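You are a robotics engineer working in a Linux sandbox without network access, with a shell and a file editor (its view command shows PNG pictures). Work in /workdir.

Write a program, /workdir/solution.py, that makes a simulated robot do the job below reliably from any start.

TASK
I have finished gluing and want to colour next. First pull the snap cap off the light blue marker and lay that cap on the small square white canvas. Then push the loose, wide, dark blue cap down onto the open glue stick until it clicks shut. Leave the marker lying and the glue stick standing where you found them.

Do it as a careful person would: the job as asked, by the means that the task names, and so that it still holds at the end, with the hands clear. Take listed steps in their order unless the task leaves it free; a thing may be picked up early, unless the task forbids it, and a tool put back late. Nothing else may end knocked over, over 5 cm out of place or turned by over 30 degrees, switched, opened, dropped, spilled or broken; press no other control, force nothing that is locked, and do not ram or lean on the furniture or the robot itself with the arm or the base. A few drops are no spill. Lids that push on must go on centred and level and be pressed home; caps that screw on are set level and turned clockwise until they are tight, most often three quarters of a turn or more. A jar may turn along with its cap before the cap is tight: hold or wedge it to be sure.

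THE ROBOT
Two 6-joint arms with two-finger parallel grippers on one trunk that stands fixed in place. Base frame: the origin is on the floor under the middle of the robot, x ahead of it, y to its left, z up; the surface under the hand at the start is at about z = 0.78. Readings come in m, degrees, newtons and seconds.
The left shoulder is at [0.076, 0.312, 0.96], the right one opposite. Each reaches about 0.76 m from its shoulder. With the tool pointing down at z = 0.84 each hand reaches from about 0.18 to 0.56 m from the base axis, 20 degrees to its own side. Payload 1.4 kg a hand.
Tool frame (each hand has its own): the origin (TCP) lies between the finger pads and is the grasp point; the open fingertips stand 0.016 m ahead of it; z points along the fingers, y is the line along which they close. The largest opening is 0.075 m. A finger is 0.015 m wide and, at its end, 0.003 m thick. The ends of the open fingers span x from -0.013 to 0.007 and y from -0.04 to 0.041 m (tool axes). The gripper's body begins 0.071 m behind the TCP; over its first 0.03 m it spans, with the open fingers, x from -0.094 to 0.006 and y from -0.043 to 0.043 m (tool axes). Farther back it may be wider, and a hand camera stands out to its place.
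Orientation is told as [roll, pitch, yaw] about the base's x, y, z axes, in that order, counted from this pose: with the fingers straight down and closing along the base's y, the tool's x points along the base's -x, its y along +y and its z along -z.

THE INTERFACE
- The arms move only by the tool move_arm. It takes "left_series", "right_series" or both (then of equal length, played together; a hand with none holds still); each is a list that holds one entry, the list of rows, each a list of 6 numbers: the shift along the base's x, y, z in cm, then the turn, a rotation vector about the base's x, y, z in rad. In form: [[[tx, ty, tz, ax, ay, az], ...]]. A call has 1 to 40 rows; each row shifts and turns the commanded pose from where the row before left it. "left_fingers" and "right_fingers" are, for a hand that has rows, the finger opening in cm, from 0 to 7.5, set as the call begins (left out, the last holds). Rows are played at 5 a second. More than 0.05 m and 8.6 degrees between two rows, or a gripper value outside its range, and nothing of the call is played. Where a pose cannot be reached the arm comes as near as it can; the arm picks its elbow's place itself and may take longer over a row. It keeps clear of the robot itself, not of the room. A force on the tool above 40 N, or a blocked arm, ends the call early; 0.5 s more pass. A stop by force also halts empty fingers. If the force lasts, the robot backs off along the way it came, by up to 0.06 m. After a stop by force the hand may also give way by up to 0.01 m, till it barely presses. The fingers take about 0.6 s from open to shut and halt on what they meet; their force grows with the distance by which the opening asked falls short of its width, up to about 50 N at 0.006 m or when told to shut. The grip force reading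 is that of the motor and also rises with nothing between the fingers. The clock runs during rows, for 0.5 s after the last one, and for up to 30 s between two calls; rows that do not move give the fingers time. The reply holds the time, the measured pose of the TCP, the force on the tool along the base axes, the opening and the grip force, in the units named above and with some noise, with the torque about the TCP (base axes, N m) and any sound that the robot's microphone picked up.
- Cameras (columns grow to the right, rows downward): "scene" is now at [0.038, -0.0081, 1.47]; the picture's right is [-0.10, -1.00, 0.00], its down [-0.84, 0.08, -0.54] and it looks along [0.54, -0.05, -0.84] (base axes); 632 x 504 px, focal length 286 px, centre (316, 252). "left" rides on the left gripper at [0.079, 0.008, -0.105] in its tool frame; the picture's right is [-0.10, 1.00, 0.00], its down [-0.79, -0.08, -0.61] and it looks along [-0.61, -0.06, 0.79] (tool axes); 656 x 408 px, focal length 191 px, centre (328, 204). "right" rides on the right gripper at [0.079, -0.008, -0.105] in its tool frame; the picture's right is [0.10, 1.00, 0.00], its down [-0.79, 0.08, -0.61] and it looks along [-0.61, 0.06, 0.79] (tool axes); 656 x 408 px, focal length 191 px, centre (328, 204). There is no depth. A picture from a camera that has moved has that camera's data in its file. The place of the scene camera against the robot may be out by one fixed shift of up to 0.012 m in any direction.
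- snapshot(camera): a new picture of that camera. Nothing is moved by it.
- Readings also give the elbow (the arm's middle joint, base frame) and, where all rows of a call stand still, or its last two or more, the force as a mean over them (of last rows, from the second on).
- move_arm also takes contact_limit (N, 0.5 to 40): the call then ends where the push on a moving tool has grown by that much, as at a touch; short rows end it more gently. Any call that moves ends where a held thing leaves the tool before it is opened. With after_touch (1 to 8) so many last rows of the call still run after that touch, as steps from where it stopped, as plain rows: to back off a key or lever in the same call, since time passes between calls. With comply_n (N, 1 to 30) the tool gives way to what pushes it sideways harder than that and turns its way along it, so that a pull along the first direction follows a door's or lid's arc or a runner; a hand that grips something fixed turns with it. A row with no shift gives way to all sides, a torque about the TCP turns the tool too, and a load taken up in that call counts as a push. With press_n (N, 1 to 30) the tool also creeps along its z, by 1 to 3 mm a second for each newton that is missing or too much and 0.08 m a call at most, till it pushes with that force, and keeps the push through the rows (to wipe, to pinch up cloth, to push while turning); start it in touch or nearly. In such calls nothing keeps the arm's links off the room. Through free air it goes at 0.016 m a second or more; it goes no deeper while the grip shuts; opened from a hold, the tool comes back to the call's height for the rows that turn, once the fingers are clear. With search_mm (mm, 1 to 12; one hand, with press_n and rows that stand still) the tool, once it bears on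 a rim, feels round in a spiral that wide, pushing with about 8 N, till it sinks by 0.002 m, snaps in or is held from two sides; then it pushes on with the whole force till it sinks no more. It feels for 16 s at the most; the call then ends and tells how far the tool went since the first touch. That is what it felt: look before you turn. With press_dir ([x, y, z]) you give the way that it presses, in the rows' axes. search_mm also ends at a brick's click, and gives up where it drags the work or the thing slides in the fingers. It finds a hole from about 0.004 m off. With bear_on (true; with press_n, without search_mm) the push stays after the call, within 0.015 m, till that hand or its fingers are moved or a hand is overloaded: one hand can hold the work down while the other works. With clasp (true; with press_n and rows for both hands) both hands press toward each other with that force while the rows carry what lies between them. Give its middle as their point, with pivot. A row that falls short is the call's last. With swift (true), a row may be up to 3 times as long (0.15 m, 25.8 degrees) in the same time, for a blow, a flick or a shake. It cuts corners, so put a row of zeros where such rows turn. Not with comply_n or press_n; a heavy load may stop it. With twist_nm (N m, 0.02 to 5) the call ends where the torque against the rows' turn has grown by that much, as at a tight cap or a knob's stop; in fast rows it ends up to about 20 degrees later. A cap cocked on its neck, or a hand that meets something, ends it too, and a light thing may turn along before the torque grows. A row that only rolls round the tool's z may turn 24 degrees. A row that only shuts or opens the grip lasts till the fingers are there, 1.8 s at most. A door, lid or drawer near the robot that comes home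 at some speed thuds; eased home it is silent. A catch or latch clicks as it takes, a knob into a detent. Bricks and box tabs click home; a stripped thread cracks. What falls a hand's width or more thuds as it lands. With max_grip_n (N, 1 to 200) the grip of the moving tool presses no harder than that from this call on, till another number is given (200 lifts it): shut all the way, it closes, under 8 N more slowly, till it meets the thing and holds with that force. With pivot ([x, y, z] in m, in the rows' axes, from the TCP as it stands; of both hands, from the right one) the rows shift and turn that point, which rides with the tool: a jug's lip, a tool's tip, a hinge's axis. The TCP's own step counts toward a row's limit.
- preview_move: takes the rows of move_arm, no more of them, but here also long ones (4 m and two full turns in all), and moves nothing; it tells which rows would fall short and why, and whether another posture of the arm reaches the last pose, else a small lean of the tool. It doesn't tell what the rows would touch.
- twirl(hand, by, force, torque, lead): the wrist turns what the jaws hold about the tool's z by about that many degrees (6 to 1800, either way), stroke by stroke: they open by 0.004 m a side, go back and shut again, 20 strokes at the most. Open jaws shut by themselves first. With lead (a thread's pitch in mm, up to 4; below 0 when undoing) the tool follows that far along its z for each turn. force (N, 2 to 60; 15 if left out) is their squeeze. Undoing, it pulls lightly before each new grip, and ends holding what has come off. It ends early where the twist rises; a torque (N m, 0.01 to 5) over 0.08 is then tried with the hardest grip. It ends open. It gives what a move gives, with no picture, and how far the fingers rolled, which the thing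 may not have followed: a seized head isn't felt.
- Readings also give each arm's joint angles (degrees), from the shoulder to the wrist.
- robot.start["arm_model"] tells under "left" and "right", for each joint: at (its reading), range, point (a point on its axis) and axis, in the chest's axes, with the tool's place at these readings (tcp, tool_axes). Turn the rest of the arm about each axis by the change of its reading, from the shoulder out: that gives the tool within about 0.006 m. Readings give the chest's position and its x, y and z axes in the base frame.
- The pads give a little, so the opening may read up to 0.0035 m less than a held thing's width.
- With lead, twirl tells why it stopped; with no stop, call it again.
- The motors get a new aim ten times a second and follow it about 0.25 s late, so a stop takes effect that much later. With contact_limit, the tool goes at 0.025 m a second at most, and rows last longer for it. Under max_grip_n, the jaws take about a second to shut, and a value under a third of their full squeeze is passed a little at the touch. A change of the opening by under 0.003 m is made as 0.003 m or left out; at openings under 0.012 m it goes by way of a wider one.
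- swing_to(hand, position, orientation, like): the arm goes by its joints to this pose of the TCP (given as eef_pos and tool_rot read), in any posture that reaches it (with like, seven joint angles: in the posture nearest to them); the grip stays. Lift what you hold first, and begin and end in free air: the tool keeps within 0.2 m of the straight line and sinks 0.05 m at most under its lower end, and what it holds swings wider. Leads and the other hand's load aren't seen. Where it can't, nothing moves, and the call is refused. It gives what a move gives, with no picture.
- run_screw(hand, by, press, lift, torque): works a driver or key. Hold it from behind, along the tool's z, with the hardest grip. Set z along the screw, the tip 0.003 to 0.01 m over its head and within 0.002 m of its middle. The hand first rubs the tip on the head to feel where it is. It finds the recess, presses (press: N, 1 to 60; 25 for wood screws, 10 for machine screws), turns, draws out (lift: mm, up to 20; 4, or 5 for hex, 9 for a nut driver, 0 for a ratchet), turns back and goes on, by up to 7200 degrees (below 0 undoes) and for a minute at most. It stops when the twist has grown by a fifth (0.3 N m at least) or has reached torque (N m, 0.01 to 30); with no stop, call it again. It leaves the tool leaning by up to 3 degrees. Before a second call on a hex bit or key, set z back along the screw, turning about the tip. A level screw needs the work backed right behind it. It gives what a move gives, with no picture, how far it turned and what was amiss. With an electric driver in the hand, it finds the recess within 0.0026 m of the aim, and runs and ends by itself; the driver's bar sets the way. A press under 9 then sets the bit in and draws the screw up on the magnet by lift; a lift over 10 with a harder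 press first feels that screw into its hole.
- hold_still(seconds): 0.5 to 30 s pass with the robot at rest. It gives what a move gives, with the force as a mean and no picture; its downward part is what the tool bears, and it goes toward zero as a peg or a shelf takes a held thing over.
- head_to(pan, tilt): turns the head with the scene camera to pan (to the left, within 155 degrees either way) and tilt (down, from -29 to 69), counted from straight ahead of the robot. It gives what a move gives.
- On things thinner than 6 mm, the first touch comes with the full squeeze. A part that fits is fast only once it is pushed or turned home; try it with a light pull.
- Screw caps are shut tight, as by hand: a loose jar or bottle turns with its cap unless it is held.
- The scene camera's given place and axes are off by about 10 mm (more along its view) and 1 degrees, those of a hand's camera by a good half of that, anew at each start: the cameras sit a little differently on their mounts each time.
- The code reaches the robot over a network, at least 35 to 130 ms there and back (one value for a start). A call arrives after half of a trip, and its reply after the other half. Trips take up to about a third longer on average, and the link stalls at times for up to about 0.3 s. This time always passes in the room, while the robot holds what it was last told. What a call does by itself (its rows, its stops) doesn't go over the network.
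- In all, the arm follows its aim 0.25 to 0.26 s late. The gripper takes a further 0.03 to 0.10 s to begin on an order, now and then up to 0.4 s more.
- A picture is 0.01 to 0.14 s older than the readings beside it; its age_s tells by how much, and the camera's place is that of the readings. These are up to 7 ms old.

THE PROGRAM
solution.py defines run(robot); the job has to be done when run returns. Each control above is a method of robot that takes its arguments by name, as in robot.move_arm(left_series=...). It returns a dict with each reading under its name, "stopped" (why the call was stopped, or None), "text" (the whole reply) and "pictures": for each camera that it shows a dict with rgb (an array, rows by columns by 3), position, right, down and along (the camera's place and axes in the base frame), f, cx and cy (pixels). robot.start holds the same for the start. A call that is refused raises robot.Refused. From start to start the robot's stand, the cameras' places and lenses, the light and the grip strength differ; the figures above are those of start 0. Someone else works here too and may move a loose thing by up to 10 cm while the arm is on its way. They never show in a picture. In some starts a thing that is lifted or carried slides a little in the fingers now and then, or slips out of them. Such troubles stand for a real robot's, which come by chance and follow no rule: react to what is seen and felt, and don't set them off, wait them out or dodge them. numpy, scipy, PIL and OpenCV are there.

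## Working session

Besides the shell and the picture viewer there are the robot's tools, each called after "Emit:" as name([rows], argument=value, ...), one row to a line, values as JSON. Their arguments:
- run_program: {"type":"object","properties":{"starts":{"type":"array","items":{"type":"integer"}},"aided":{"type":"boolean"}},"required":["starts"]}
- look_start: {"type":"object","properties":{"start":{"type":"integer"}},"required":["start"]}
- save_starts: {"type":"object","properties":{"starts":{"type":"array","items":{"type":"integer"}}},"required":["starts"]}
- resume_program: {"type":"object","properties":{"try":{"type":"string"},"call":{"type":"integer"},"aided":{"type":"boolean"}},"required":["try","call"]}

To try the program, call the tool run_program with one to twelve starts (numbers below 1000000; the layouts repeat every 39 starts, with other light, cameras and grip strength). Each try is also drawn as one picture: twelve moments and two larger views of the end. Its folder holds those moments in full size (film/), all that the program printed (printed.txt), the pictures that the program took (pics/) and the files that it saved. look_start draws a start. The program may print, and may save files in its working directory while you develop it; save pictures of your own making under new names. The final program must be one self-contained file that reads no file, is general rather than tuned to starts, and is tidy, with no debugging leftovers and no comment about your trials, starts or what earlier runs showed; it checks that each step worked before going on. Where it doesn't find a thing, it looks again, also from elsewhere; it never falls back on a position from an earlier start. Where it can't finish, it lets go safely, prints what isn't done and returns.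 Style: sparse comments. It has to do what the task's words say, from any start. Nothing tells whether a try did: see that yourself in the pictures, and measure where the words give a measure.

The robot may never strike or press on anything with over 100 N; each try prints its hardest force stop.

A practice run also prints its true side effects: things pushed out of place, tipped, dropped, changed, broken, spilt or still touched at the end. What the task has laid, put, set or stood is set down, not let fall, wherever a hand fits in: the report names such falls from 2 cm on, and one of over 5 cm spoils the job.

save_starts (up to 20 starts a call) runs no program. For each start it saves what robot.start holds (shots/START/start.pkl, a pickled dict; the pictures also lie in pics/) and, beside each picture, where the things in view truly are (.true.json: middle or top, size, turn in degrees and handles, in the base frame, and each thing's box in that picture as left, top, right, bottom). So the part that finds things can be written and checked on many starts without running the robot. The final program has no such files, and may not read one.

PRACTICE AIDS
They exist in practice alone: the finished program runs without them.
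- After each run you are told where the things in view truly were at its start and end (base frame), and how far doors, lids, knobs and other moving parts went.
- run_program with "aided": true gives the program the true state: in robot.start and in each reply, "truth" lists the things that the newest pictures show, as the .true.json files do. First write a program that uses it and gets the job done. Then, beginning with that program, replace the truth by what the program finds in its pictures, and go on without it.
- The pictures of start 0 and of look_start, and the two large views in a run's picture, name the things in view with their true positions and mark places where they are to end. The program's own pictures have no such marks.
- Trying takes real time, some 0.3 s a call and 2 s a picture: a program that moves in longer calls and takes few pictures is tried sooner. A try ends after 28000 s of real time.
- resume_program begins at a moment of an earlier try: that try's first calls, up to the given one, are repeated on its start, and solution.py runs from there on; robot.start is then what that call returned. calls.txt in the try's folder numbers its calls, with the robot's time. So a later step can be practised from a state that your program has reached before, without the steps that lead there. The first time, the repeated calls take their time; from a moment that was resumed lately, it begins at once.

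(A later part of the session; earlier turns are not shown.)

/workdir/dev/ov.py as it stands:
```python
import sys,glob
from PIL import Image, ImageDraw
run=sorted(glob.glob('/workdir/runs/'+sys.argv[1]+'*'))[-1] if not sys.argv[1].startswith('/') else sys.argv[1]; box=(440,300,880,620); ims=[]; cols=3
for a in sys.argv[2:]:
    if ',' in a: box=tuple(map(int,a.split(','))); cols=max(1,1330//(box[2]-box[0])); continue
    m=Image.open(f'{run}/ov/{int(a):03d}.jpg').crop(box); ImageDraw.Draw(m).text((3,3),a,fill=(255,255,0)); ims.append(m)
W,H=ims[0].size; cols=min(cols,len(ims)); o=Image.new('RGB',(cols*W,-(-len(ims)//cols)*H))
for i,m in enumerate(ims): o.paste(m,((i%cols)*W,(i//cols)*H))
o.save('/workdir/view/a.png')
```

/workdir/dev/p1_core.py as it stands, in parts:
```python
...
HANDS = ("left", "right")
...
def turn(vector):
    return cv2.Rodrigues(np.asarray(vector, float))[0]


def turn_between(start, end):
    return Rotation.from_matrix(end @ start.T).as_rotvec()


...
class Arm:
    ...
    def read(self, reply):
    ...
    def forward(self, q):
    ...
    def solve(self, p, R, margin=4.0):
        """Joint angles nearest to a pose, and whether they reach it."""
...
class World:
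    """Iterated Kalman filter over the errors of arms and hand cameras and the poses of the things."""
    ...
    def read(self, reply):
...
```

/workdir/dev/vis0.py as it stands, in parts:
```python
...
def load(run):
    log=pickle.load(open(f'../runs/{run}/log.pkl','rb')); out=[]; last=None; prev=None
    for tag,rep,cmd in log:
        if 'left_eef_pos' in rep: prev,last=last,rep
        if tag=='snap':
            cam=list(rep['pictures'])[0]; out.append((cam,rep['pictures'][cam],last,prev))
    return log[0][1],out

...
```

```bash
cd /workdir; ls runs/005_start3 runs/005_start3/ov; cut -c1-230 runs/005_start3/log.txt
```

```text
runs/005_start3:
calls.pkl
calls.txt
film
film.png
log.txt
ov
pics
printed.txt
solution.py

runs/005_start3/ov:
005.jpg
007.jpg
010.jpg
012.jpg
015.jpg
017.jpg
023.jpg
026.jpg
028.jpg
030.jpg
033.jpg
036.jpg
037.jpg
039.jpg
040.jpg
046.jpg
047.jpg
057.jpg
058.jpg
063.jpg
069.jpg
072.jpg
082.jpg
085.jpg
1 t4 park<_run_code<_run_module_as_main l tcp [229.9 362.6 990.5] lag [0.2 1.9 0.4] F [1.8 2.1 2.6] w75.1 g0 
1 t4 park<_run_code<_run_module_as_main r tcp [ 230.3 -339.4  991.0] lag [0.3 0.2 0.9] F [1.3 0.2 1.7] w75.1 g0 
4 t12 travel<survey<_run_code<_run_modul r tcp [351.4  52.5 939.2] lag [ 2.1 -1.1  2.6] F [-3.8 -5.1 -2.3] w75.1 g0 
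5 look r ['canvas', 'lid', 'marker', 'stick'] dtool [-10.0   8.0  -0.4] [ 1.9 -1.0 -0.4] canvas[384.0  70.9 780.0]
      truth marker[0.516, 0.2, 0.787]90 glue stick[0.51, -0.07, 0.823]0 glue stick cap[0.52, -0.15, 0.793]0 marker cap[0.576, 0.2, 0.787]90
6 t15 travel<survey<_run_code<_run_modul r tcp [379.4  77.3 908.6] lag [-1.3  1.8  3.5] F [-4.8 -5.1 -1.4] w75.1 g0 
7 look r ['canvas', 'lid', 'marker', 'stick'] dtool [ 0.2 -0.2 -1.2] [ 0.0 -0.1  0.4] canvas[385.1  72.4 780.0]
      truth marker[0.516, 0.2, 0.787]90 glue stick[0.51, -0.07, 0.823]0 marker cap[0.576, 0.2, 0.787]90 glue stick cap[0.52, -0.15, 0.793]0
8 t20 park<_run_code<_run_module_as_main r tcp [ 227.8 -340.7  988.1] lag [ 0.6  0.2 -1.9] F [ 1.2  0.8 -1.9] w75.1 g0 
9 t24 travel<survey<_run_code<_run_modul l tcp [383.0  73.2 928.5] lag [-1.2  3.0  1.1] F [-4.3  3.0 -1.7] w75.1 g0 
10 look l ['canvas', 'marker', 'stick'] dtool [-1.8 -4.6  0.8] [-0.7 -2.0 -0.0] canvas[390.7  72.1 780.0]
      truth marker[0.516, 0.2, 0.787]90 glue stick[0.51, -0.07, 0.823]0 marker cap[0.576, 0.2, 0.787]90 glue stick cap[0.52, -0.15, 0.793]0
11 t27 travel<survey<_run_code<_run_modul l tcp [400.0  61.0 908.0] lag [-0.3  2.0  2.9] F [-3.9  2.5 -0.7] w75.1 g0 
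12 look l ['canvas', 'lid', 'marker', 'stick'] dtool [ 0.4 -0.2 -0.4] [-0.1 -0.0 -0.1] canvas[390.8  70.9 780.0]
      truth marker[0.516, 0.2, 0.787]90 glue stick[0.51, -0.07, 0.823]0 marker cap[0.576, 0.2, 0.787]90 glue stick cap[0.52, -0.15, 0.793]0
13 t30 travel<pick_marker<_run_code<_run_ l tcp [461.1 195.9 910.3] lag [-1.3 -1.6 -4.4] F [ 3.8 -1.1 -0.2] w75.1 g0 
14 t32 travel<pick_marker<_run_code<_run_ l tcp [464.7 197.6 883.4] lag [ 1.6 -2.5  4.6] F [ 0.8 -1.2  1.1] w75.1 g0 
15 look l ['canvas', 'lid', 'marker', 'stick'] dtool [-0.9 -0.0  1.7] [-0.2  0.1 -0.3] marker[522.5 200.0 787.0]
      truth marker[0.516, 0.2, 0.787]90 glue stick[0.51, -0.07, 0.823]0 marker cap[0.576, 0.2, 0.787]90 glue stick cap[0.52, -0.15, 0.793]0
16 t34 pick_marker<_run_code<_run_module_ l tcp [465.7 197.6 827.7] lag [ 2.5 -2.1  4.3] F [-0.5 -0.1  0.9] w50.0 g0 
17 look l ['lid', 'marker', 'stick'] dtool [-0.1  0.3  1.3] [-0.0  0.1 -0.2] marker[521.3 199.7 787.1]
      truth marker[0.516, 0.2, 0.787]90 glue stick[0.51, -0.07, 0.823]0 marker cap[0.576, 0.2, 0.787]90 glue stick cap[0.52, -0.15, 0.793]0
18 t36 pick_marker<_run_code<_run_module_ l tcp [464.7 198.8 811.7] lag [ 2.5 -1.4  5.3] F [-0.4 -0.2  2.1] w50.0 g0 
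19 t37 settle<pick_marker<_run_code<_run_ l tcp [461.3 201.3 806.7] lag [ 1.0 -0.2  4.8] F [-0.5  0.6  1.7] w50.0 g0 
20 t38 settle<pick_marker<_run_code<_run_ l tcp [460.9 201.7 803.5] lag [-0.2  1.3  2.1] F [-1.9  0.6  0.2] w50.0 g0 
21 t39 settle<pick_marker<_run_code<_run_ l tcp [460.8 201.7 803.5] lag [-1.3  2.3  0.1] F [-2.8  1.0  0.3] w50.0 g0 
22 t40 settle<pick_marker<_run_code<_run_ l tcp [461.2 199.9 805.1] lag [-2.0  2.1 -0.4] F [-3.7  2.2  0.1] w50.0 g0 
23 look l ['marker', 'stick'] dtool [-0.5 -0.2  0.2] [-0.1  0.1 -0.1] marker[521.0 199.7 787.1]
      truth marker[0.516, 0.2, 0.787]90 glue stick[0.51, -0.07, 0.823]0 marker cap[0.576, 0.2, 0.787]90 glue stick cap[0.52, -0.15, 0.793]0
24 t42 pick_marker<_run_code<_run_module_ l tcp [464.4 198.7 803.4] lag [ 2.7 -0.1  4.9] F [ 0.6 -0.4  2.5] w50.0 g0 
25 t42 settle<pick_marker<_run_code<_run_ l tcp [462.8 199.1 798.7] lag [ 3.1 -0.3  4.4] F [-0.3  0.1  2.7] w50.0 g0 
26 look l ['marker', 'stick'] dtool [-0.1  0.2  0.1] [ 0.0  0.0 -0.1] marker[521.0 199.6 787.1]
      truth marker[0.516, 0.2, 0.787]90 glue stick[0.51, -0.07, 0.823]0 marker cap[0.576, 0.2, 0.787]90 glue stick cap[0.52, -0.15, 0.793]0
27 t44 pick_marker<_run_code<_run_module_ l tcp [462.7 200.7 798.5] lag [3.3 2.1 4.2] F [-2.7  2.2  2.2] w13.5 g51 
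28 look l ['stick'] dtool [ 1.2  0.6 -0.5] [ 0.0 -0.0  0.1]
      truth marker[0.516, 0.204, 0.787]90 glue stick[0.51, -0.07, 0.823]0 marker cap[0.576, 0.204, 0.788]90 glue stick cap[0.52, -0.15, 0.793]0
29 t47 uncap<_run_code<_run_module_as_mai l tcp [457.3 202.6 824.5] lag [-3.0  3.4 -8.2] F [ 1.0  0.7 -2.9] w13.5 g51 
30 look l ['lid', 'marker', 'stick'] dtool [0.2 0.1 0.3] [-0.0 -0.0 -0.0] marker@l[514.5 203.4 812.7]
      truth marker[0.51, 0.205, 0.812]92 glue stick[0.51, -0.07, 0.823]0 marker cap[0.569, 0.205, 0.81]92 glue stick cap[0.52, -0.15, 0.793]0
31 t54 uncap<_run_code<_run_module_as_mai l tcp [389.1 186.1 831.3] lag [-1.1  2.2 -0.4] F [-3.3  0.9  0.2] w13.5 g51 
32 t55 settle<uncap<_run_code<_run_module l tcp [390.7 185.6 831.5] lag [-0.3  2.2 -0.6] F [-3.0  0.9  0.8] w13.5 g51 
33 look l ['canvas', 'lid', 'marker', 'stick'] dtool [ 1.1 -0.3  2.2] [-0.4 -0.1 -0.1] marker@l[392.2 128.4 823.5]
      truth marker[0.391, 0.134, 0.822]90 glue stick[0.51, -0.07, 0.823]0 marker cap[0.391, 0.074, 0.823]90 glue stick cap[0.52, -0.15, 0.793]0
34 t60 travel<uncap<_run_code<_run_module r tcp [395.5  60.1 917.5] lag [ 1.2 -2.6  2.0] F [-7.2 -6.0 -1.2] w75.1 g0 
35 t61 travel<uncap<_run_code<_run_module r tcp [395.0  63.2 910.3] lag [ 2.3 -1.7  5.0] F [-3.5 -3.9  0.0] w75.1 g0 
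36 look r ['canvas', 'marker'] dtool [1.8 0.4 1.0] [ 0.4 -0.4  0.5] marker@l[392.6 129.5 823.7]
      truth marker[0.391, 0.133, 0.822]90 glue stick[0.51, -0.07, 0.823]0 marker cap[0.391, 0.074, 0.823]90 glue stick cap[0.52, -0.15, 0.793]0
37 look l ['canvas', 'lid', 'marker', 'stick'] dtool [0.1 0.0 0.1] [ 0.0 -0.0 -0.0] marker@l[392.6 129.5 823.7]
      truth marker[0.391, 0.133, 0.822]90 glue stick[0.51, -0.07, 0.823]0 marker cap[0.391, 0.074, 0.823]90 glue stick cap[0.52, -0.15, 0.793]0
38 t64 uncap<_run_code<_run_module_as_mai r tcp [396.0  65.9 867.9] lag [3.0 0.1 7.8] F [1.7 1.4 1.9] w50.0 g0 
39 look r ['canvas', 'marker'] dtool [-0.0 -1.2  0.4] [ 0.2 -0.1  0.1] marker@l[392.8 130.0 823.5]
      truth marker[0.391, 0.133, 0.823]90 glue stick[0.51, -0.07, 0.823]0 marker cap[0.391, 0.074, 0.823]90 glue stick cap[0.52, -0.15, 0.793]0
40 look l ['canvas', 'lid', 'marker', 'stick'] dtool [ 0.0 -0.1  0.1] [ 0.0 -0.0 -0.0] marker@l[392.8 129.9 823.6]
      truth marker[0.391, 0.133, 0.823]90 glue stick[0.51, -0.07, 0.823]0 marker cap[0.391, 0.074, 0.823]90 glue stick cap[0.52, -0.15, 0.793]0
41 t66 uncap<_run_code<_run_module_as_mai r tcp [396.5  66.8 842.3] lag [3.3 0.6 7.5] F [-0.1 -0.8  1.6] w50.0 g0 
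42 t67 settle<uncap<_run_code<_run_module r tcp [393.9  67.3 835.7] lag [3.7 1.1 7.1] F [-0.6 -0.9  1.4] w50.0 g0 
43 t68 settle<uncap<_run_code<_run_module r tcp [392.2  66.4 832.7] lag [2.4 0.7 5.0] F [-1.1 -1.8  0.7] w50.0 g0 
44 t69 settle<uncap<_run_code<_run_module r tcp [391.2  66.3 831.9] lag [1.6 0.4 3.0] F [-3.4 -3.1  0.1] w50.0 g0 
45 t70 settle<uncap<_run_code<_run_module r tcp [392.4  66.4 832.6] lag [1.5 0.7 1.6] F [-0.7 -0.5  0.3] w50.0 g0 
46 look r ['canvas', 'marker'] dtool [ 0.4 -0.3  1.0] [-0.1 -0.1 -0.0] marker@l[392.9 129.9 823.5]
      truth marker[0.391, 0.133, 0.823]90 glue stick[0.51, -0.07, 0.823]0 marker cap[0.391, 0.073, 0.823]90 glue stick cap[0.52, -0.15, 0.793]0
47 look l ['canvas', 'lid', 'marker', 'stick'] dtool [-0.0 -0.1  0.0] [ 0.0 -0.0 -0.0] marker@l[392.8 129.9 823.5]
      truth marker[0.391, 0.133, 0.823]90 glue stick[0.51, -0.07, 0.823]0 marker cap[0.391, 0.073, 0.823]90 glue stick cap[0.52, -0.15, 0.793]0
48 t72 uncap<_run_code<_run_module_as_mai r tcp [393.3  66.3 833.7] lag [1.6 0.4 1.3] F [-0.5 -0.7  0.5] w13.8 g51 
50 t74 uncap<_run_code<_run_module_as_mai r tcp [393.4  66.0 832.5] lag [3.2 7.4 0.6] F [4.0 5.2 0.2] w13.8 g51 
51 t75 uncap<_run_code<_run_module_as_mai r tcp [391.5  61.6 832.1] lag [ 1.2 11.0  0.2] F [ 3.3  7.1 -0.1] w13.8 g50 
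52 t76 uncap<_run_code<_run_module_as_mai r tcp [390.9  56.3 832.4] lag [ 0.6 13.7  0.4] F [ 3.2  7.5 -0.4] w13.8 g50 
53 t77 uncap<_run_code<_run_module_as_mai r tcp [392.1  52.3 833.3] lag [ 1.7 17.7  1.3] F [ 3.9  8.3 -0.2] w13.8 g52 
54 t79 uncap<_run_code<_run_module_as_mai r tcp [392.3  47.7 834.7] lag [ 1.9 21.2  2.6] F [ 3.3  8.7 -0.8] w13.8 g51 
55 t80 uncap<_run_code<_run_module_as_mai r tcp [392.9  43.9 835.8] lag [ 2.3 25.4  3.6] F [ 3.0  9.1 -2.1] w13.8 g51 
56 t82 uncap<_run_code<_run_module_as_mai r tcp [393.4  39.2 838.3] lag [ 2.8 28.8  5.9] F [ 4.4 10.3 -2.1] w13.8 g50 
57 look r ['canvas'] dtool [-1.1  1.0  1.6] [ 0.2 -0.1  0.3] barrel@l[393.1 127.6 830.3] cap@r[392.0  48.4 830.2]
      truth marker[0.39, 0.11, 0.829]88 glue stick[0.51, -0.07, 0.823]0 marker cap[0.39, 0.05, 0.83]89 glue stick cap[0.52, -0.15, 0.793]0
58 look l ['canvas', 'lid', 'stick'] dtool [-1.2 -2.3  1.7] [-0.2 -0.1 -0.4] barrel@l[391.7 125.3 832.2] cap@r[391.9  48.6 830.2]
      truth marker[0.39, 0.109, 0.829]88 glue stick[0.51, -0.07, 0.823]0 marker cap[0.39, 0.05, 0.83]89 glue stick cap[0.52, -0.15, 0.793]0
60 t84 uncap<_run_code<_run_module_as_mai l tcp [393.3 239.1 834.5] lag [ 1.8 -4.3  0.2] F [ 0.9 -0.5  0.3] w13.5 g51  heard: pop
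61 t86 uncap<_run_code<_run_module_as_mai r tcp [395.1  60.4 828.7] lag [ 1.0 -1.2  3.0] F [-4.2 -4.3  0.3] w13.8 g51 
62 t87 settle<uncap<_run_code<_run_module r tcp [392.7  64.0 826.3] lag [ 0.9 -0.3  3.3] F [-4.5 -4.2  0.5] w13.8 g51 
63 look r ['canvas'] dtool [ 0.8 -1.3  0.2] [-0.1 -0.1 -0.0] barrel@l[393.3 199.7 824.5] cap@r[393.1  70.1 816.2]
      truth marker[0.393, 0.186, 0.82]93 glue stick[0.51, -0.07, 0.823]0 marker cap[0.391, 0.071, 0.816]84 glue stick cap[0.52, -0.15, 0.793]0
64 t89 uncap<_run_code<_run_module_as_mai r tcp [394.9  65.0 821.6] lag [3.3 0.8 7.7] F [-0.7 -0.9  2.9] w13.8 g52 
65 t90 settle<uncap<_run_code<_run_module r tcp [393.4  63.5 815.3] lag [3.4 0.9 8.2] F [0.9 0.1 2.5] w13.8 g51 
66 t91 settle<uncap<_run_code<_run_module r tcp [393.3  63.7 815.1] lag [4.3 0.9 9.4] F [ 1.5 -0.7  3.3] w13.8 g51 
67 t92 settle<uncap<_run_code<_run_module r tcp [393.5  63.7 814.7] lag [ 5.4  1.1 10.7] F [-1.5 -2.1  2.0] w13.8 g51 
68 t93 settle<uncap<_run_code<_run_module r tcp [393.4  63.8 814.7] lag [ 6.3  1.2 11.8] F [-0.8 -2.0  3.3] w13.8 g51 
69 look r ['canvas'] dtool [0.3 0.1 0.9] [-0.0 -0.2  0.1] barrel@l[393.4 199.8 824.5] cap@r[393.4  71.3 805.4]
      truth marker[0.393, 0.187, 0.82]93 glue stick[0.51, -0.07, 0.823]0 marker cap[0.392, 0.072, 0.804]84 glue stick cap[0.52, -0.15, 0.793]0
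70 t95 uncap<_run_code<_run_module_as_mai r tcp [393.1  63.8 813.9] lag [ 5.8  1.3 10.2] F [ 0.6 -1.7  2.8] w34.8 g0 
71 t97 uncap<_run_code<_run_module_as_mai r tcp [385.0  60.1 851.3] lag [ -2.1  -3.5 -10.9] F [-0.6 -0.8 -2.6] w34.8 g0 
72 look r ['barrel', 'canvas'] dtool [ 0.3 -0.0 -0.4] [ 0.0 -0.1  0.1] barrel@l[394.7 200.4 823.3]
      truth marker[0.393, 0.187, 0.82]93 glue stick[0.51, -0.07, 0.823]0 marker cap[0.392, 0.071, 0.803]90 glue stick cap[0.52, -0.15, 0.793]0
73 t99 park<uncap<_run_code<_run_module_a r tcp [384.1  60.3 906.0] lag [-0.6 -0.2 -8.8] F [-5.8 -5.1 -4.4] w34.8 g0 
74 t104 park<uncap<_run_code<_run_module_a r tcp [ 231.3 -338.6  987.3] lag [-1.0  1.3 -4.6] F [ 0.1  1.4 -2.1] w74.8 g0 
75 t111 uncap<_run_code<_run_module_as_mai l tcp [462.9 204.4 833.0] lag [-1.1  0.5  0.4] F [-4.0  2.0  0.8] w13.5 g50 
76 t112 uncap<_run_code<_run_module_as_mai l tcp [466.9 203.2 812.9] lag [2.7 1.7 4.5] F [0.4 0.6 2.4] w13.5 g51 
77 t114 uncap<_run_code<_run_module_as_mai l tcp [466.7 201.7 804.2] lag [3.0 0.6 6.1] F [0.1 0.3 3.9] w13.5 g51 
78 t115 settle<uncap<_run_code<_run_module l tcp [466.4 201.5 803.2] lag [ 4.9  0.7 10.1] F [-2.0  0.5  6.5] w13.5 g51 
79 t116 settle<uncap<_run_code<_run_module l tcp [466.4 200.8 802.4] lag [ 7.0  0.3 13.5] F [-5.4  2.2  6.5] w13.5 g50 
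80 t117 settle<uncap<_run_code<_run_module l tcp [465.9 201.0 799.7] lag [ 8.6  0.5 14.3] F [-4.3  0.7  7.1] w13.5 g51 
81 t118 settle<uncap<_run_code<_run_module l tcp [466.0 201.0 798.0] lag [10.5  1.0 14.0] F [-5.4  0.6  8.6] w13.5 g51 
82 look l ['barrel', 'stick'] dtool [-0.7 -0.1  0.2] [-0.0 -0.0 -0.1] barrel@l[504.9 201.9 787.4]
      truth marker[0.518, 0.201, 0.787]90 glue stick[0.51, -0.07, 0.823]0 marker cap[0.392, 0.071, 0.803]90 glue stick cap[0.52, -0.15, 0.793]0
83 t120 uncap<_run_code<_run_module_as_mai l tcp [464.0 206.7 798.3] lag [ 9.6  7.9 14.8] F [-2.3  2.2  9.0] w35.1 g0 
84 t122 uncap<_run_code<_run_module_as_mai l tcp [453.5 203.6 852.6] lag [ -1.7   3.5 -10.1] F [ 0.2  0.4 -2.4] w35.4 g0 
85 look l ['canvas', 'lid', 'stick'] dtool [0.3 0.6 0.1] [-0.0  0.1 -0.0]
      truth marker[0.518, 0.201, 0.787]90 glue stick[0.51, -0.07, 0.823]0 marker cap[0.392, 0.071, 0.803]90 glue stick cap[0.52, -0.15, 0.793]0
86 t124 park<uncap<_run_code<_run_module_a l tcp [450.9 204.9 906.3] lag [-2.7  1.4 -8.5] F [ 0.6  0.2 -2.8] w35.4 g0 
87 t128 park<uncap<_run_code<_run_module_a l tcp [230.7 361.3 988.7] lag [-0.3 -0.1 -4.0] F [-0.5 -0.6 -2.3] w74.5 g0 
```

View /workdir/runs/005_start3/film.png

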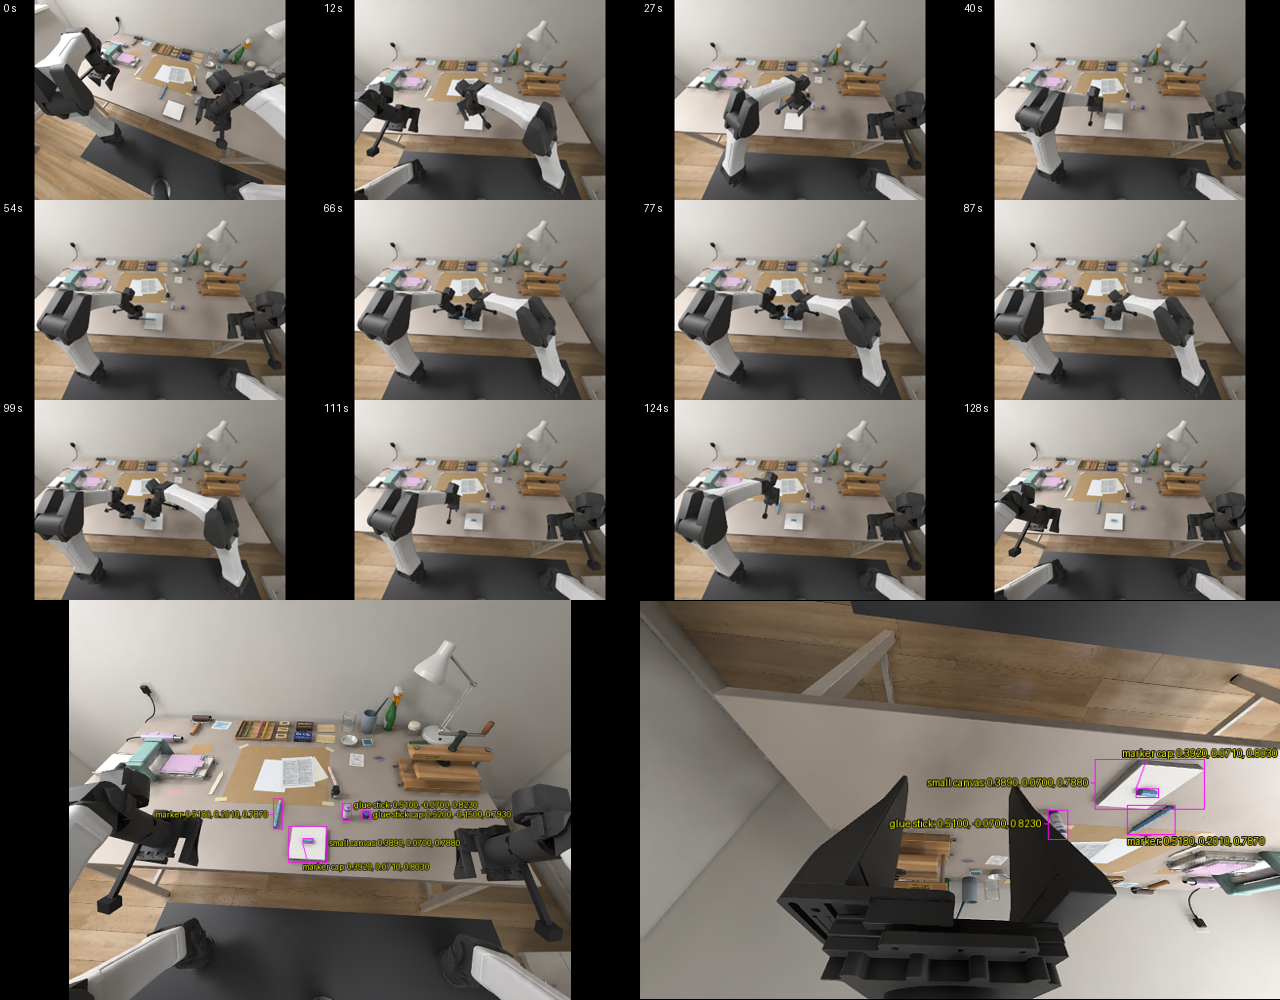

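```bash
cd /workdir; python3 dev/ov.py 005_start3 440,300,880,620 15 17 26 28 30 33 36 39 46 47 57 58; cp view/a.png view/a1.png; python3 dev/ov.py 005_start3 440,300,880,620 63 69 72 82 85 7
```

```text
(no output)
```

View /workdir/view/a1.png

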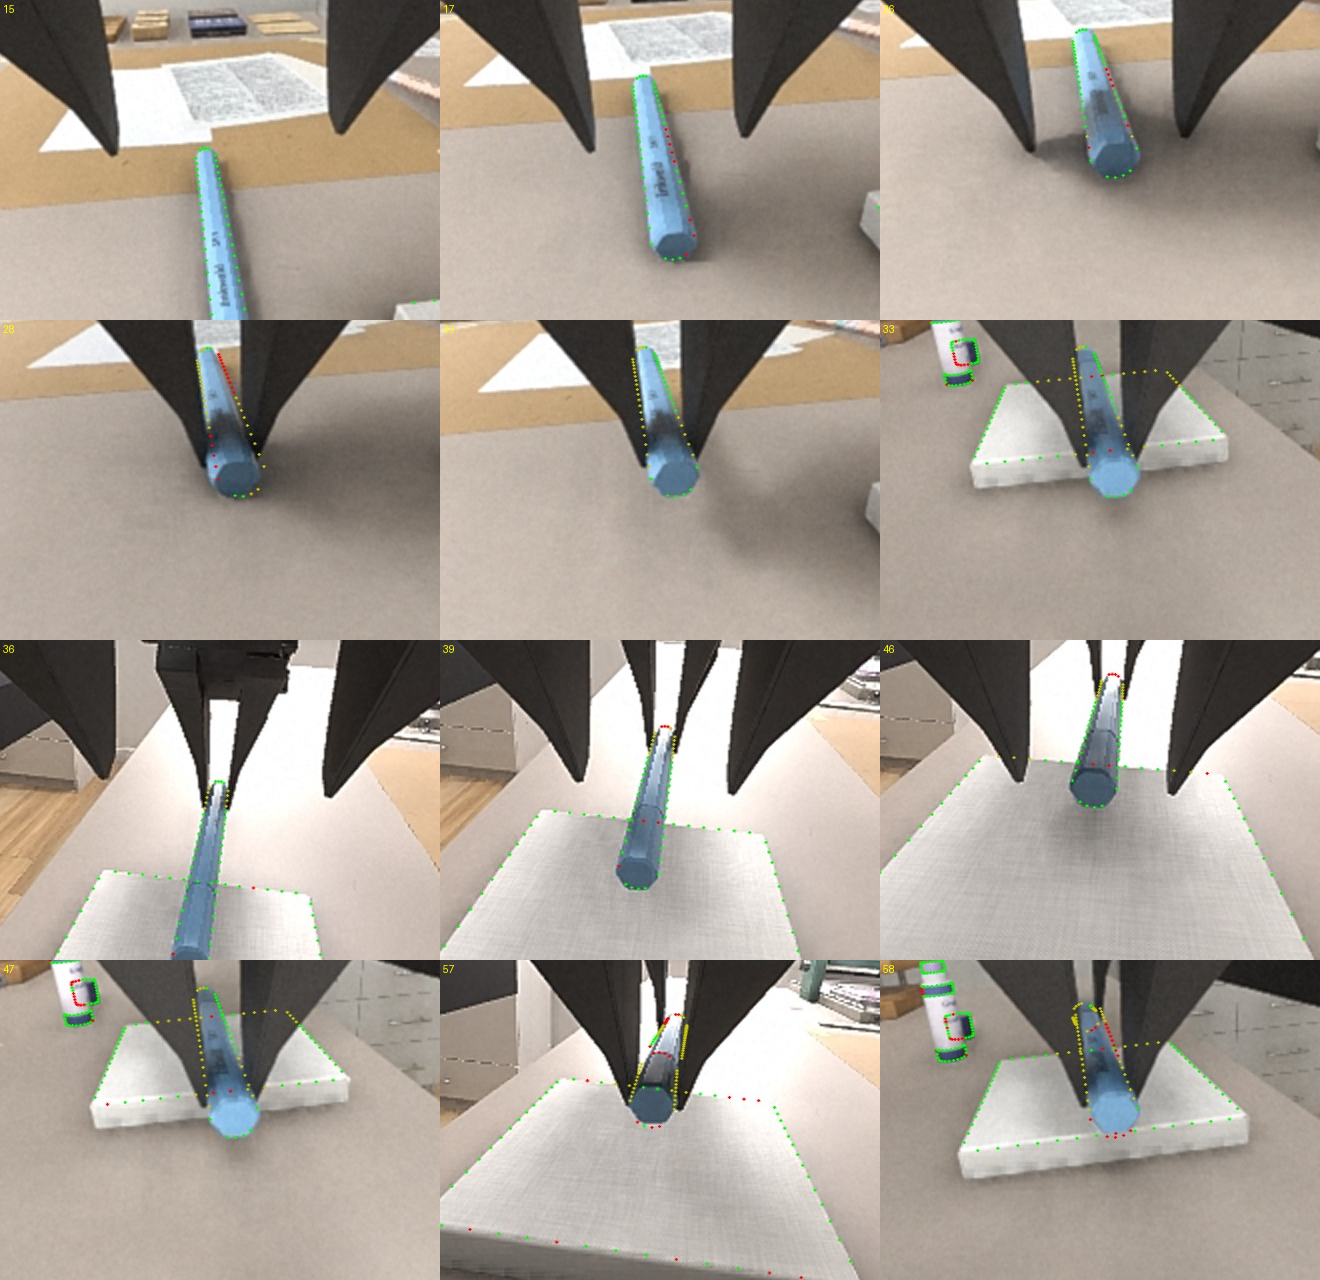

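View /workdir/view/a.png

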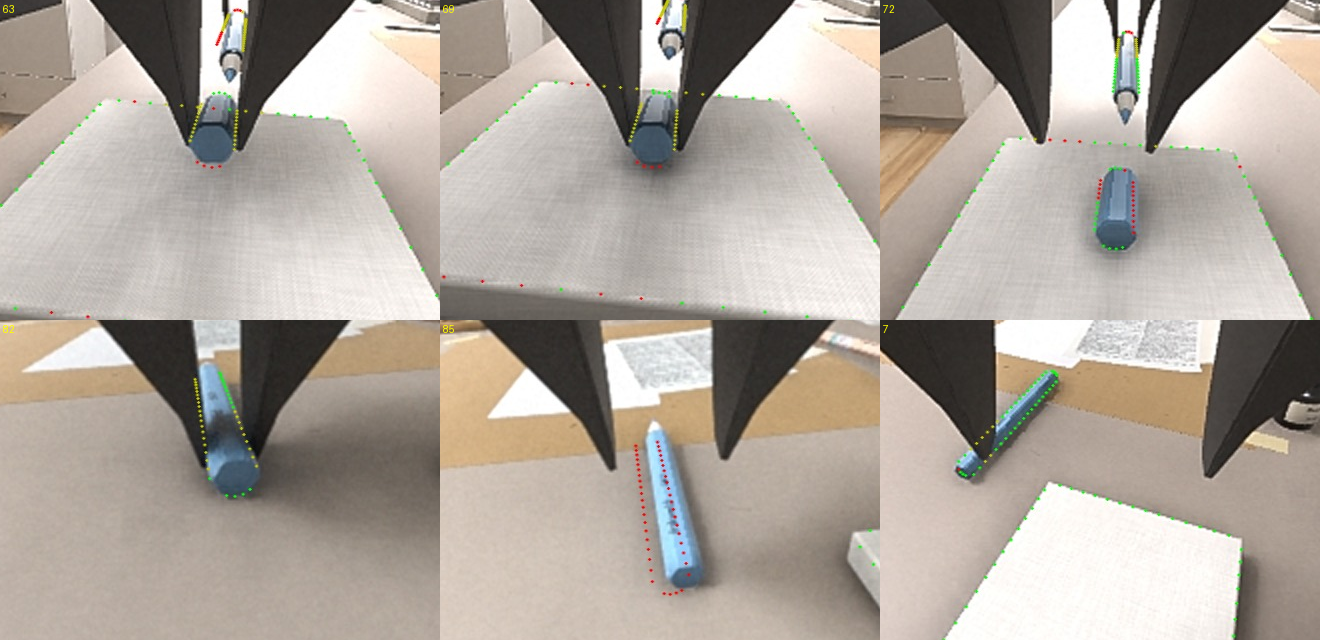

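```bash
cd /workdir; cat > dev/t_stiff.py <<'E'
import sys,pickle; sys.path.insert(0,'dev')
from p1_core import *
np.set_printoptions(precision=2,suppress=True,linewidth=200)
start,calls=pickle.load(open(sys.argv[1]+'/calls.pkl','rb'))
w=World(start); D={h:[] for h in HANDS}
for n,(name,kw,rep) in enumerate(calls,1):
    if name!='move_arm' or isinstance(rep,tuple): continue
    w.read(rep)
    for h in HANDS:
        a=w.arms[h]
        for row in kw.get(h+'_series',[[]])[0]:
            a.aim=(a.aim[0]+np.array(row[:3])/100, turn(row[3:])@a.aim[1])
        q=a.q.copy(); p0,R0,J=a.forward(q)
        tgt=(a.aim[0]+p0-a.p, turn(turn_between(a.R,R0))@a.aim[1])
        for _ in range(6):
            p,R,Jq=a.forward(q); q=q+np.linalg.solve(Jq,np.r_[tgt[0]-p,turn_between(R,tgt[1])])
        tau=J.T@np.r_[rep[h+'_contact_force'],rep[h+'_torque']]
        D[h].append(np.r_[a.q-q,tau])
        if 47<n<62 or 75<n<84: print(n,h[0],np.degrees(a.q-q),tau)
for h in HANDS:
    d=np.array(D[h])
    for j in range(6):
        k,b=np.polyfit(d[:,j],d[:,6+j],1); r=d[:,6+j]-k*d[:,j]-b
        print(h,j,'k %.1f b %.3f res %.3f'%(k,b,r.std()),'dq range',np.degrees(np.percentile(d[:,j],[10,50,90])))
print(calls[59][2]['text'])
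E
python3 dev/t_stiff.py runs/005_start3
```

```text
48 l [-0.12  0.09 -0.03  0.17  0.43 -0.22] [0.01 0.36 0.88 0.57 0.07 0.13]
48 r [-0.1   0.06 -0.39  0.18 -0.03 -0.17] [-0.01 -0.13  0.13  0.18 -0.05  0.  ]
50 l [-0.1   0.04  0.03  0.09  0.65 -0.17] [-0.03 -0.03  0.43  0.4   0.25  0.09]
50 r [ 0.37  0.62 -0.99 -0.86  0.02  0.25] [ 0.19 -0.85 -2.05 -1.46  0.02 -0.08]
51 l [ 0.2   0.09 -0.11  0.24  0.43 -0.02] [0.5  0.45 0.94 0.59 0.18 0.2 ]
51 r [ 0.72  0.59 -0.7  -1.6  -0.25  0.82] [ 1.03 -0.72 -2.15 -1.53 -0.18  0.  ]
52 l [ 0.52  0.06 -0.05  0.01 -0.47  0.32] [ 1.02  0.1   0.52  0.43 -0.13  0.24]
52 r [ 0.94  0.5  -0.43 -2.28 -0.5   0.93] [ 1.16 -0.51 -2.06 -1.47 -0.14  0.06]
53 l [ 0.58  0.02 -0.02 -0.44 -1.29  0.48] [ 1.47  0.22  0.73  0.56 -0.29  0.28]
53 r [ 1.08  0.67 -0.76 -2.79 -0.9   1.14] [ 1.16 -0.75 -2.48 -1.73 -0.15  0.05]
54 l [ 0.79  0.04 -0.02 -0.79 -2.15  0.69] [ 1.38  0.21  0.59  0.41 -0.28  0.26]
54 r [ 1.25  0.64 -0.81 -3.35 -1.34  1.45] [ 1.48 -0.42 -2.23 -1.62 -0.25  0.13]
55 l [ 0.89  0.06 -0.04 -1.11 -2.8   0.83] [ 1.66  0.25  0.41  0.27 -0.56  0.31]
55 r [ 1.43  0.77 -1.04 -3.87 -1.92  1.59] [ 1.68  0.13 -1.9  -1.57 -0.36  0.2 ]
56 l [ 1.    0.04 -0.11 -1.41 -3.74  0.92] [ 1.62 -0.02  0.16  0.17 -0.5   0.33]
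56 r [ 1.63  0.54 -0.97 -4.49 -2.24  1.85] [ 1.6  -0.06 -2.5  -1.97 -0.27  0.14]
60 l [ 0.46  0.32 -0.44 -0.13 -0.54  0.47] [ 0.09 -0.23 -0.42 -0.24 -0.16 -0.03]
60 r [-0.01  0.5  -0.29 -0.82 -0.62  0.42] [-0.17 -0.49 -1.7  -1.29 -0.   -0.14]
61 l [ 0.44  0.32 -0.41 -0.15 -0.54  0.46] [-0.03 -0.34 -0.73 -0.47 -0.09 -0.1 ]
61 r [-0.39 -0.54  0.37 -0.09 -0.68 -0.42] [ 0.05  0.58  1.77  1.33 -0.07  0.17]
76 l [-0.4  -0.46 -0.4   0.4  -0.32 -0.5 ] [-0.25 -0.92 -0.66 -0.14  0.15 -0.07]
76 r [ 0.04 -0.15  1.05 -0.74 -0.27  0.04] [ 0.07  0.18 -0.17 -0.51 -0.16  0.1 ]
77 l [-0.18 -0.73 -0.32  0.38 -0.04 -0.24] [-0.1  -1.71 -1.2  -0.42  0.1  -0.03]
77 r [ 0.04 -0.15  1.03 -0.72 -0.27  0.04] [ 0.1   0.16  0.4   0.03 -0.15  0.08]
78 l [-0.25 -1.32 -0.28  0.28 -0.   -0.29] [-0.02 -2.67 -1.33 -0.37  0.19 -0.  ]
78 r [ 0.02 -0.24  1.08 -0.78 -0.29  0.02] [ 0.18  0.24  0.38 -0.05 -0.25  0.13]
79 l [-0.07 -1.75 -0.35  0.21  0.52 -0.14] [-0.4  -2.13  0.06  0.44  0.3  -0.03]
79 r [-0.   -0.21  1.02 -0.75 -0.29 -0.  ] [ 0.2   0.15  0.11 -0.15 -0.18  0.08]
80 l [-0.06 -1.84 -0.32 -0.11  0.79 -0.08] [ 0.07 -2.5  -0.55  0.16  0.2   0.01]
80 r [-0.   -0.21  1.02 -0.75 -0.29 -0.  ] [ 0.09  0.23  0.06 -0.35 -0.14  0.05]
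81 l [-0.11 -1.72 -0.33 -0.6   1.   -0.06] [ 0.13 -2.93 -0.54  0.28  0.16  0.11]
81 r [-0.   -0.21  1.02 -0.75 -0.29 -0.  ] [ 0.1   0.33  0.44 -0.14 -0.17  0.07]
83 l [-0.51 -1.76 -0.66  0.56  2.13 -0.41] [-0.72 -3.12 -1.26  0.07  0.36 -0.04]
83 r [-0.12 -0.23  0.99 -0.6  -0.28 -0.02] [ 0.31  0.14  0.66  0.27 -0.34  0.12]
left 0 k 62.0 b 0.074 res 0.306 dq range [-0.25 -0.09  0.44]
left 1 k 55.5 b -0.113 res 0.604 dq range [-0.93  0.05  0.52]
left 2 k 70.5 b 0.274 res 0.525 dq range [-0.49 -0.13  0.73]
left 3 k -22.9 b 0.174 res 0.411 dq range [-0.7  -0.    0.31]
left 4 k 10.3 b 0.013 res 0.119 dq range [-0.54  0.02  0.46]
left 5 k 9.9 b 0.036 res 0.092 dq range [-0.4  -0.09  0.48]
right 0 k 52.3 b 0.049 res 0.246 dq range [-0.28  0.04  0.44]
right 1 k 24.3 b 0.002 res 0.607 dq range [-0.75 -0.    0.6 ]
right 2 k 58.6 b -0.030 res 0.986 dq range [-0.53 -0.06  1.03]
right 3 k 33.0 b 0.291 res 0.646 dq range [-1.01 -0.18  0.2 ]
right 4 k 6.2 b -0.071 res 0.105 dq range [-0.53 -0.07  0.33]
right 5 k 2.2 b 0.055 res 0.082 dq range [-0.28  0.04  0.53]
t: 83.9
left_eef_pos: [0.3927, 0.2415, 0.8299]
left_tool_rot: [-1.8, -28.4, -89.0]
left_contact_force: [0.9, -0.5, 0.3]
left_torque: [-0.07, -0.01, 0.02]
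left_gripper_width: 0.0135
left_grasp_force: 50.7
left_joint angles: [3.1, 22.9, 0.0, 112.5, 44.5, 61.6, -86.3]
left_elbow: [0.1819, 0.2929, 1.2029]
right_eef_pos: [0.3935, 0.0089, 0.8283]
right_tool_rot: [1.9, -28.3, 88.9]
right_contact_force: [4.1, 3.4, -0.6]
right_torque: [0.09, 0.01, -0.04]
right_gripper_width: 0.0138
right_grasp_force: 51.1
right_joint angles: [38.5, 37.3, 0.0, 90.7, 34.6, 67.3, -47.4]
right_elbow: [0.201, -0.1881, 1.1699]
left joints allow a turn about the tool's z of: [30.0, -210.0]
chest position: [0.0001, -0.0, 0.96]
chest axes: [[1.0, 0.0, 0.0], [0.0, 1.0, 0.0], [0.0, 0.0, 1.0]]
head pan, tilt: [3.1, 53.0]
heard: pop
```

```bash
cd /workdir; cat > dev/t_fric.py <<'E'
import sys,pickle; sys.path.insert(0,'dev')
from p1_core import *
start,calls=pickle.load(open(sys.argv[1]+'/calls.pkl','rb'))
w=World(start); lo,hi=int(sys.argv[2]),int(sys.argv[3])
f=lambda v:' '.join('%6.2f'%x for x in np.degrees(v))
for n,(name,kw,rep) in enumerate(calls,1):
    if name!='move_arm' or isinstance(rep,tuple): continue
    old={h:w.arms[h].q.copy() for h in HANDS}
    w.read(rep)
    for h in HANDS:
        a=w.arms[h]
        if h+'_series' not in kw: continue
        for row in kw[h+'_series'][0]:
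            a.aim=(a.aim[0]+np.array(row[:3])/100, turn(row[3:])@a.aim[1])
        q=a.q.copy(); p0,R0,J=a.forward(q)
        tgt=(a.aim[0]+p0-a.p, turn(turn_between(a.R,R0))@a.aim[1])
        for _ in range(6):
            p,R,Jq=a.forward(q); q=q+np.linalg.solve(Jq,np.r_[tgt[0]-p,turn_between(R,tgt[1])])
        if lo<=n<=hi: print('%3d'%n,h[0],'moved',f(a.q-old[h]),'| lead',f(q-a.q))
E
python3 dev/t_fric.py runs/005_start3 1 46
```

```text
  1 l moved  12.50 -24.50  27.70 -12.00  -3.50  12.30 | lead   0.31  -0.52   0.42  -0.28  -0.14   0.52
  1 r moved -52.00 -30.10  33.40 -13.30  -1.80 -51.50 | lead  -0.37  -0.20   0.33  -0.24  -0.41  -0.45
  4 r moved  62.20  60.90 -59.20  -5.80   5.20  27.10 | lead   0.36   0.08   0.44  -0.31   0.12  -0.30
  6 r moved  -2.30  16.20 -22.30   9.50   4.30  16.20 | lead  -0.22   0.96  -1.04   0.79   0.24   0.52
  8 r moved -60.00 -76.80  81.90  -4.10  -9.70 -43.50 | lead  -0.36  -0.50  -0.13   0.19  -0.36  -0.34
  9 l moved  52.80  49.10 -39.80  -8.60   4.10  28.60 | lead   0.33   1.09  -1.41   0.72   0.15  -0.05
 11 l moved   0.20   7.40  -6.70   1.30  -2.90 -19.10 | lead   0.22   0.89  -0.76   0.31  -0.02  -0.22
 13 l moved -19.60 -17.00  27.20 -27.90   8.00  22.20 | lead  -0.18  -0.82   0.34  -0.45   0.28   0.28
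 14 l moved  -0.40   1.10   5.40  -8.10   0.10   0.30 | lead  -0.12   0.42   0.38  -0.14   0.43   0.22
 16 l moved   0.00   6.00   5.60 -11.40   0.20   0.10 | lead  -0.04   0.34   0.48  -0.25   0.39   0.02
 18 l moved   0.10   1.80   1.90  -3.90   0.00   0.00 | lead   0.09   0.56   0.41  -0.37   0.52   0.20
 19 l moved   0.10   0.20   0.90  -0.70   0.70   0.10 | lead   0.07   0.84  -0.20   0.00   0.24   0.28
 20 l moved   0.00   0.50   0.00  -0.10  -0.10   0.10 | lead   0.23   0.59  -0.50   0.32   0.23   0.27
 21 l moved   0.10   0.00  -0.10   0.10   0.00   0.00 | lead   0.29   0.50  -0.89   0.70   0.17   0.40
 22 l moved   0.20   0.00  -0.40   0.50   0.00   0.20 | lead   0.18   0.47  -0.96   0.69  -0.02   0.25
 24 l moved  -0.10   0.40   0.10  -1.40   0.00   0.00 | lead   0.07   0.58   0.23  -0.13  -0.03  -0.07
 25 l moved   0.00   0.50   0.50  -0.60   0.00  -0.30 | lead   0.04   0.53   0.13   0.15  -0.05   0.10
 27 l moved  -0.10   0.00   0.00   0.00   0.50   0.00 | lead   0.18   0.49   0.15   0.06  -0.52   0.12
 29 l moved   0.00  -3.50  -2.60   8.00  -0.20   0.00 | lead   0.23  -1.05  -0.25   0.09  -0.26   0.13
 31 l moved  -2.70  -4.70   3.80  19.30 -34.50 -89.50 | lead   0.18   0.12  -0.23  -0.12  -0.29   0.12
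 32 l moved   0.10   0.20  -0.40   0.10   0.00   0.00 | lead   0.12   0.01  -0.08  -0.10  -0.44   0.11
 34 r moved  54.80  59.40 -50.70 -19.10 -19.20 -31.60 | lead   0.26   0.56  -0.51   0.18  -0.18  -0.06
 35 r moved   0.40   0.20   1.60  -2.10   0.00   0.00 | lead   0.29   0.66  -0.08   0.01  -0.12  -0.01
 38 r moved   0.20   2.10   6.40  -8.30   0.00   0.10 | lead   0.23   0.69   0.49  -0.44   0.08   0.44
 41 r moved   0.10   2.10   2.30  -4.40   0.00   0.60 | lead   0.27   0.71   0.34  -0.18   0.20   0.11
 42 r moved   0.30   0.60   0.40  -0.50   0.30   0.10 | lead   0.24   0.65   0.35  -0.04   0.14   0.20
 43 r moved   0.10   0.40   0.00   0.40   0.00   0.00 | lead   0.17   0.41   0.36  -0.23   0.15   0.24
 44 r moved  -0.10   0.00  -0.10   0.10   0.00   0.00 | lead   0.14   0.19   0.31  -0.23   0.17   0.25
 45 r moved   0.00   0.00  -0.10  -0.20   0.00   0.20 | lead   0.13   0.00   0.30  -0.05   0.22   0.08
```

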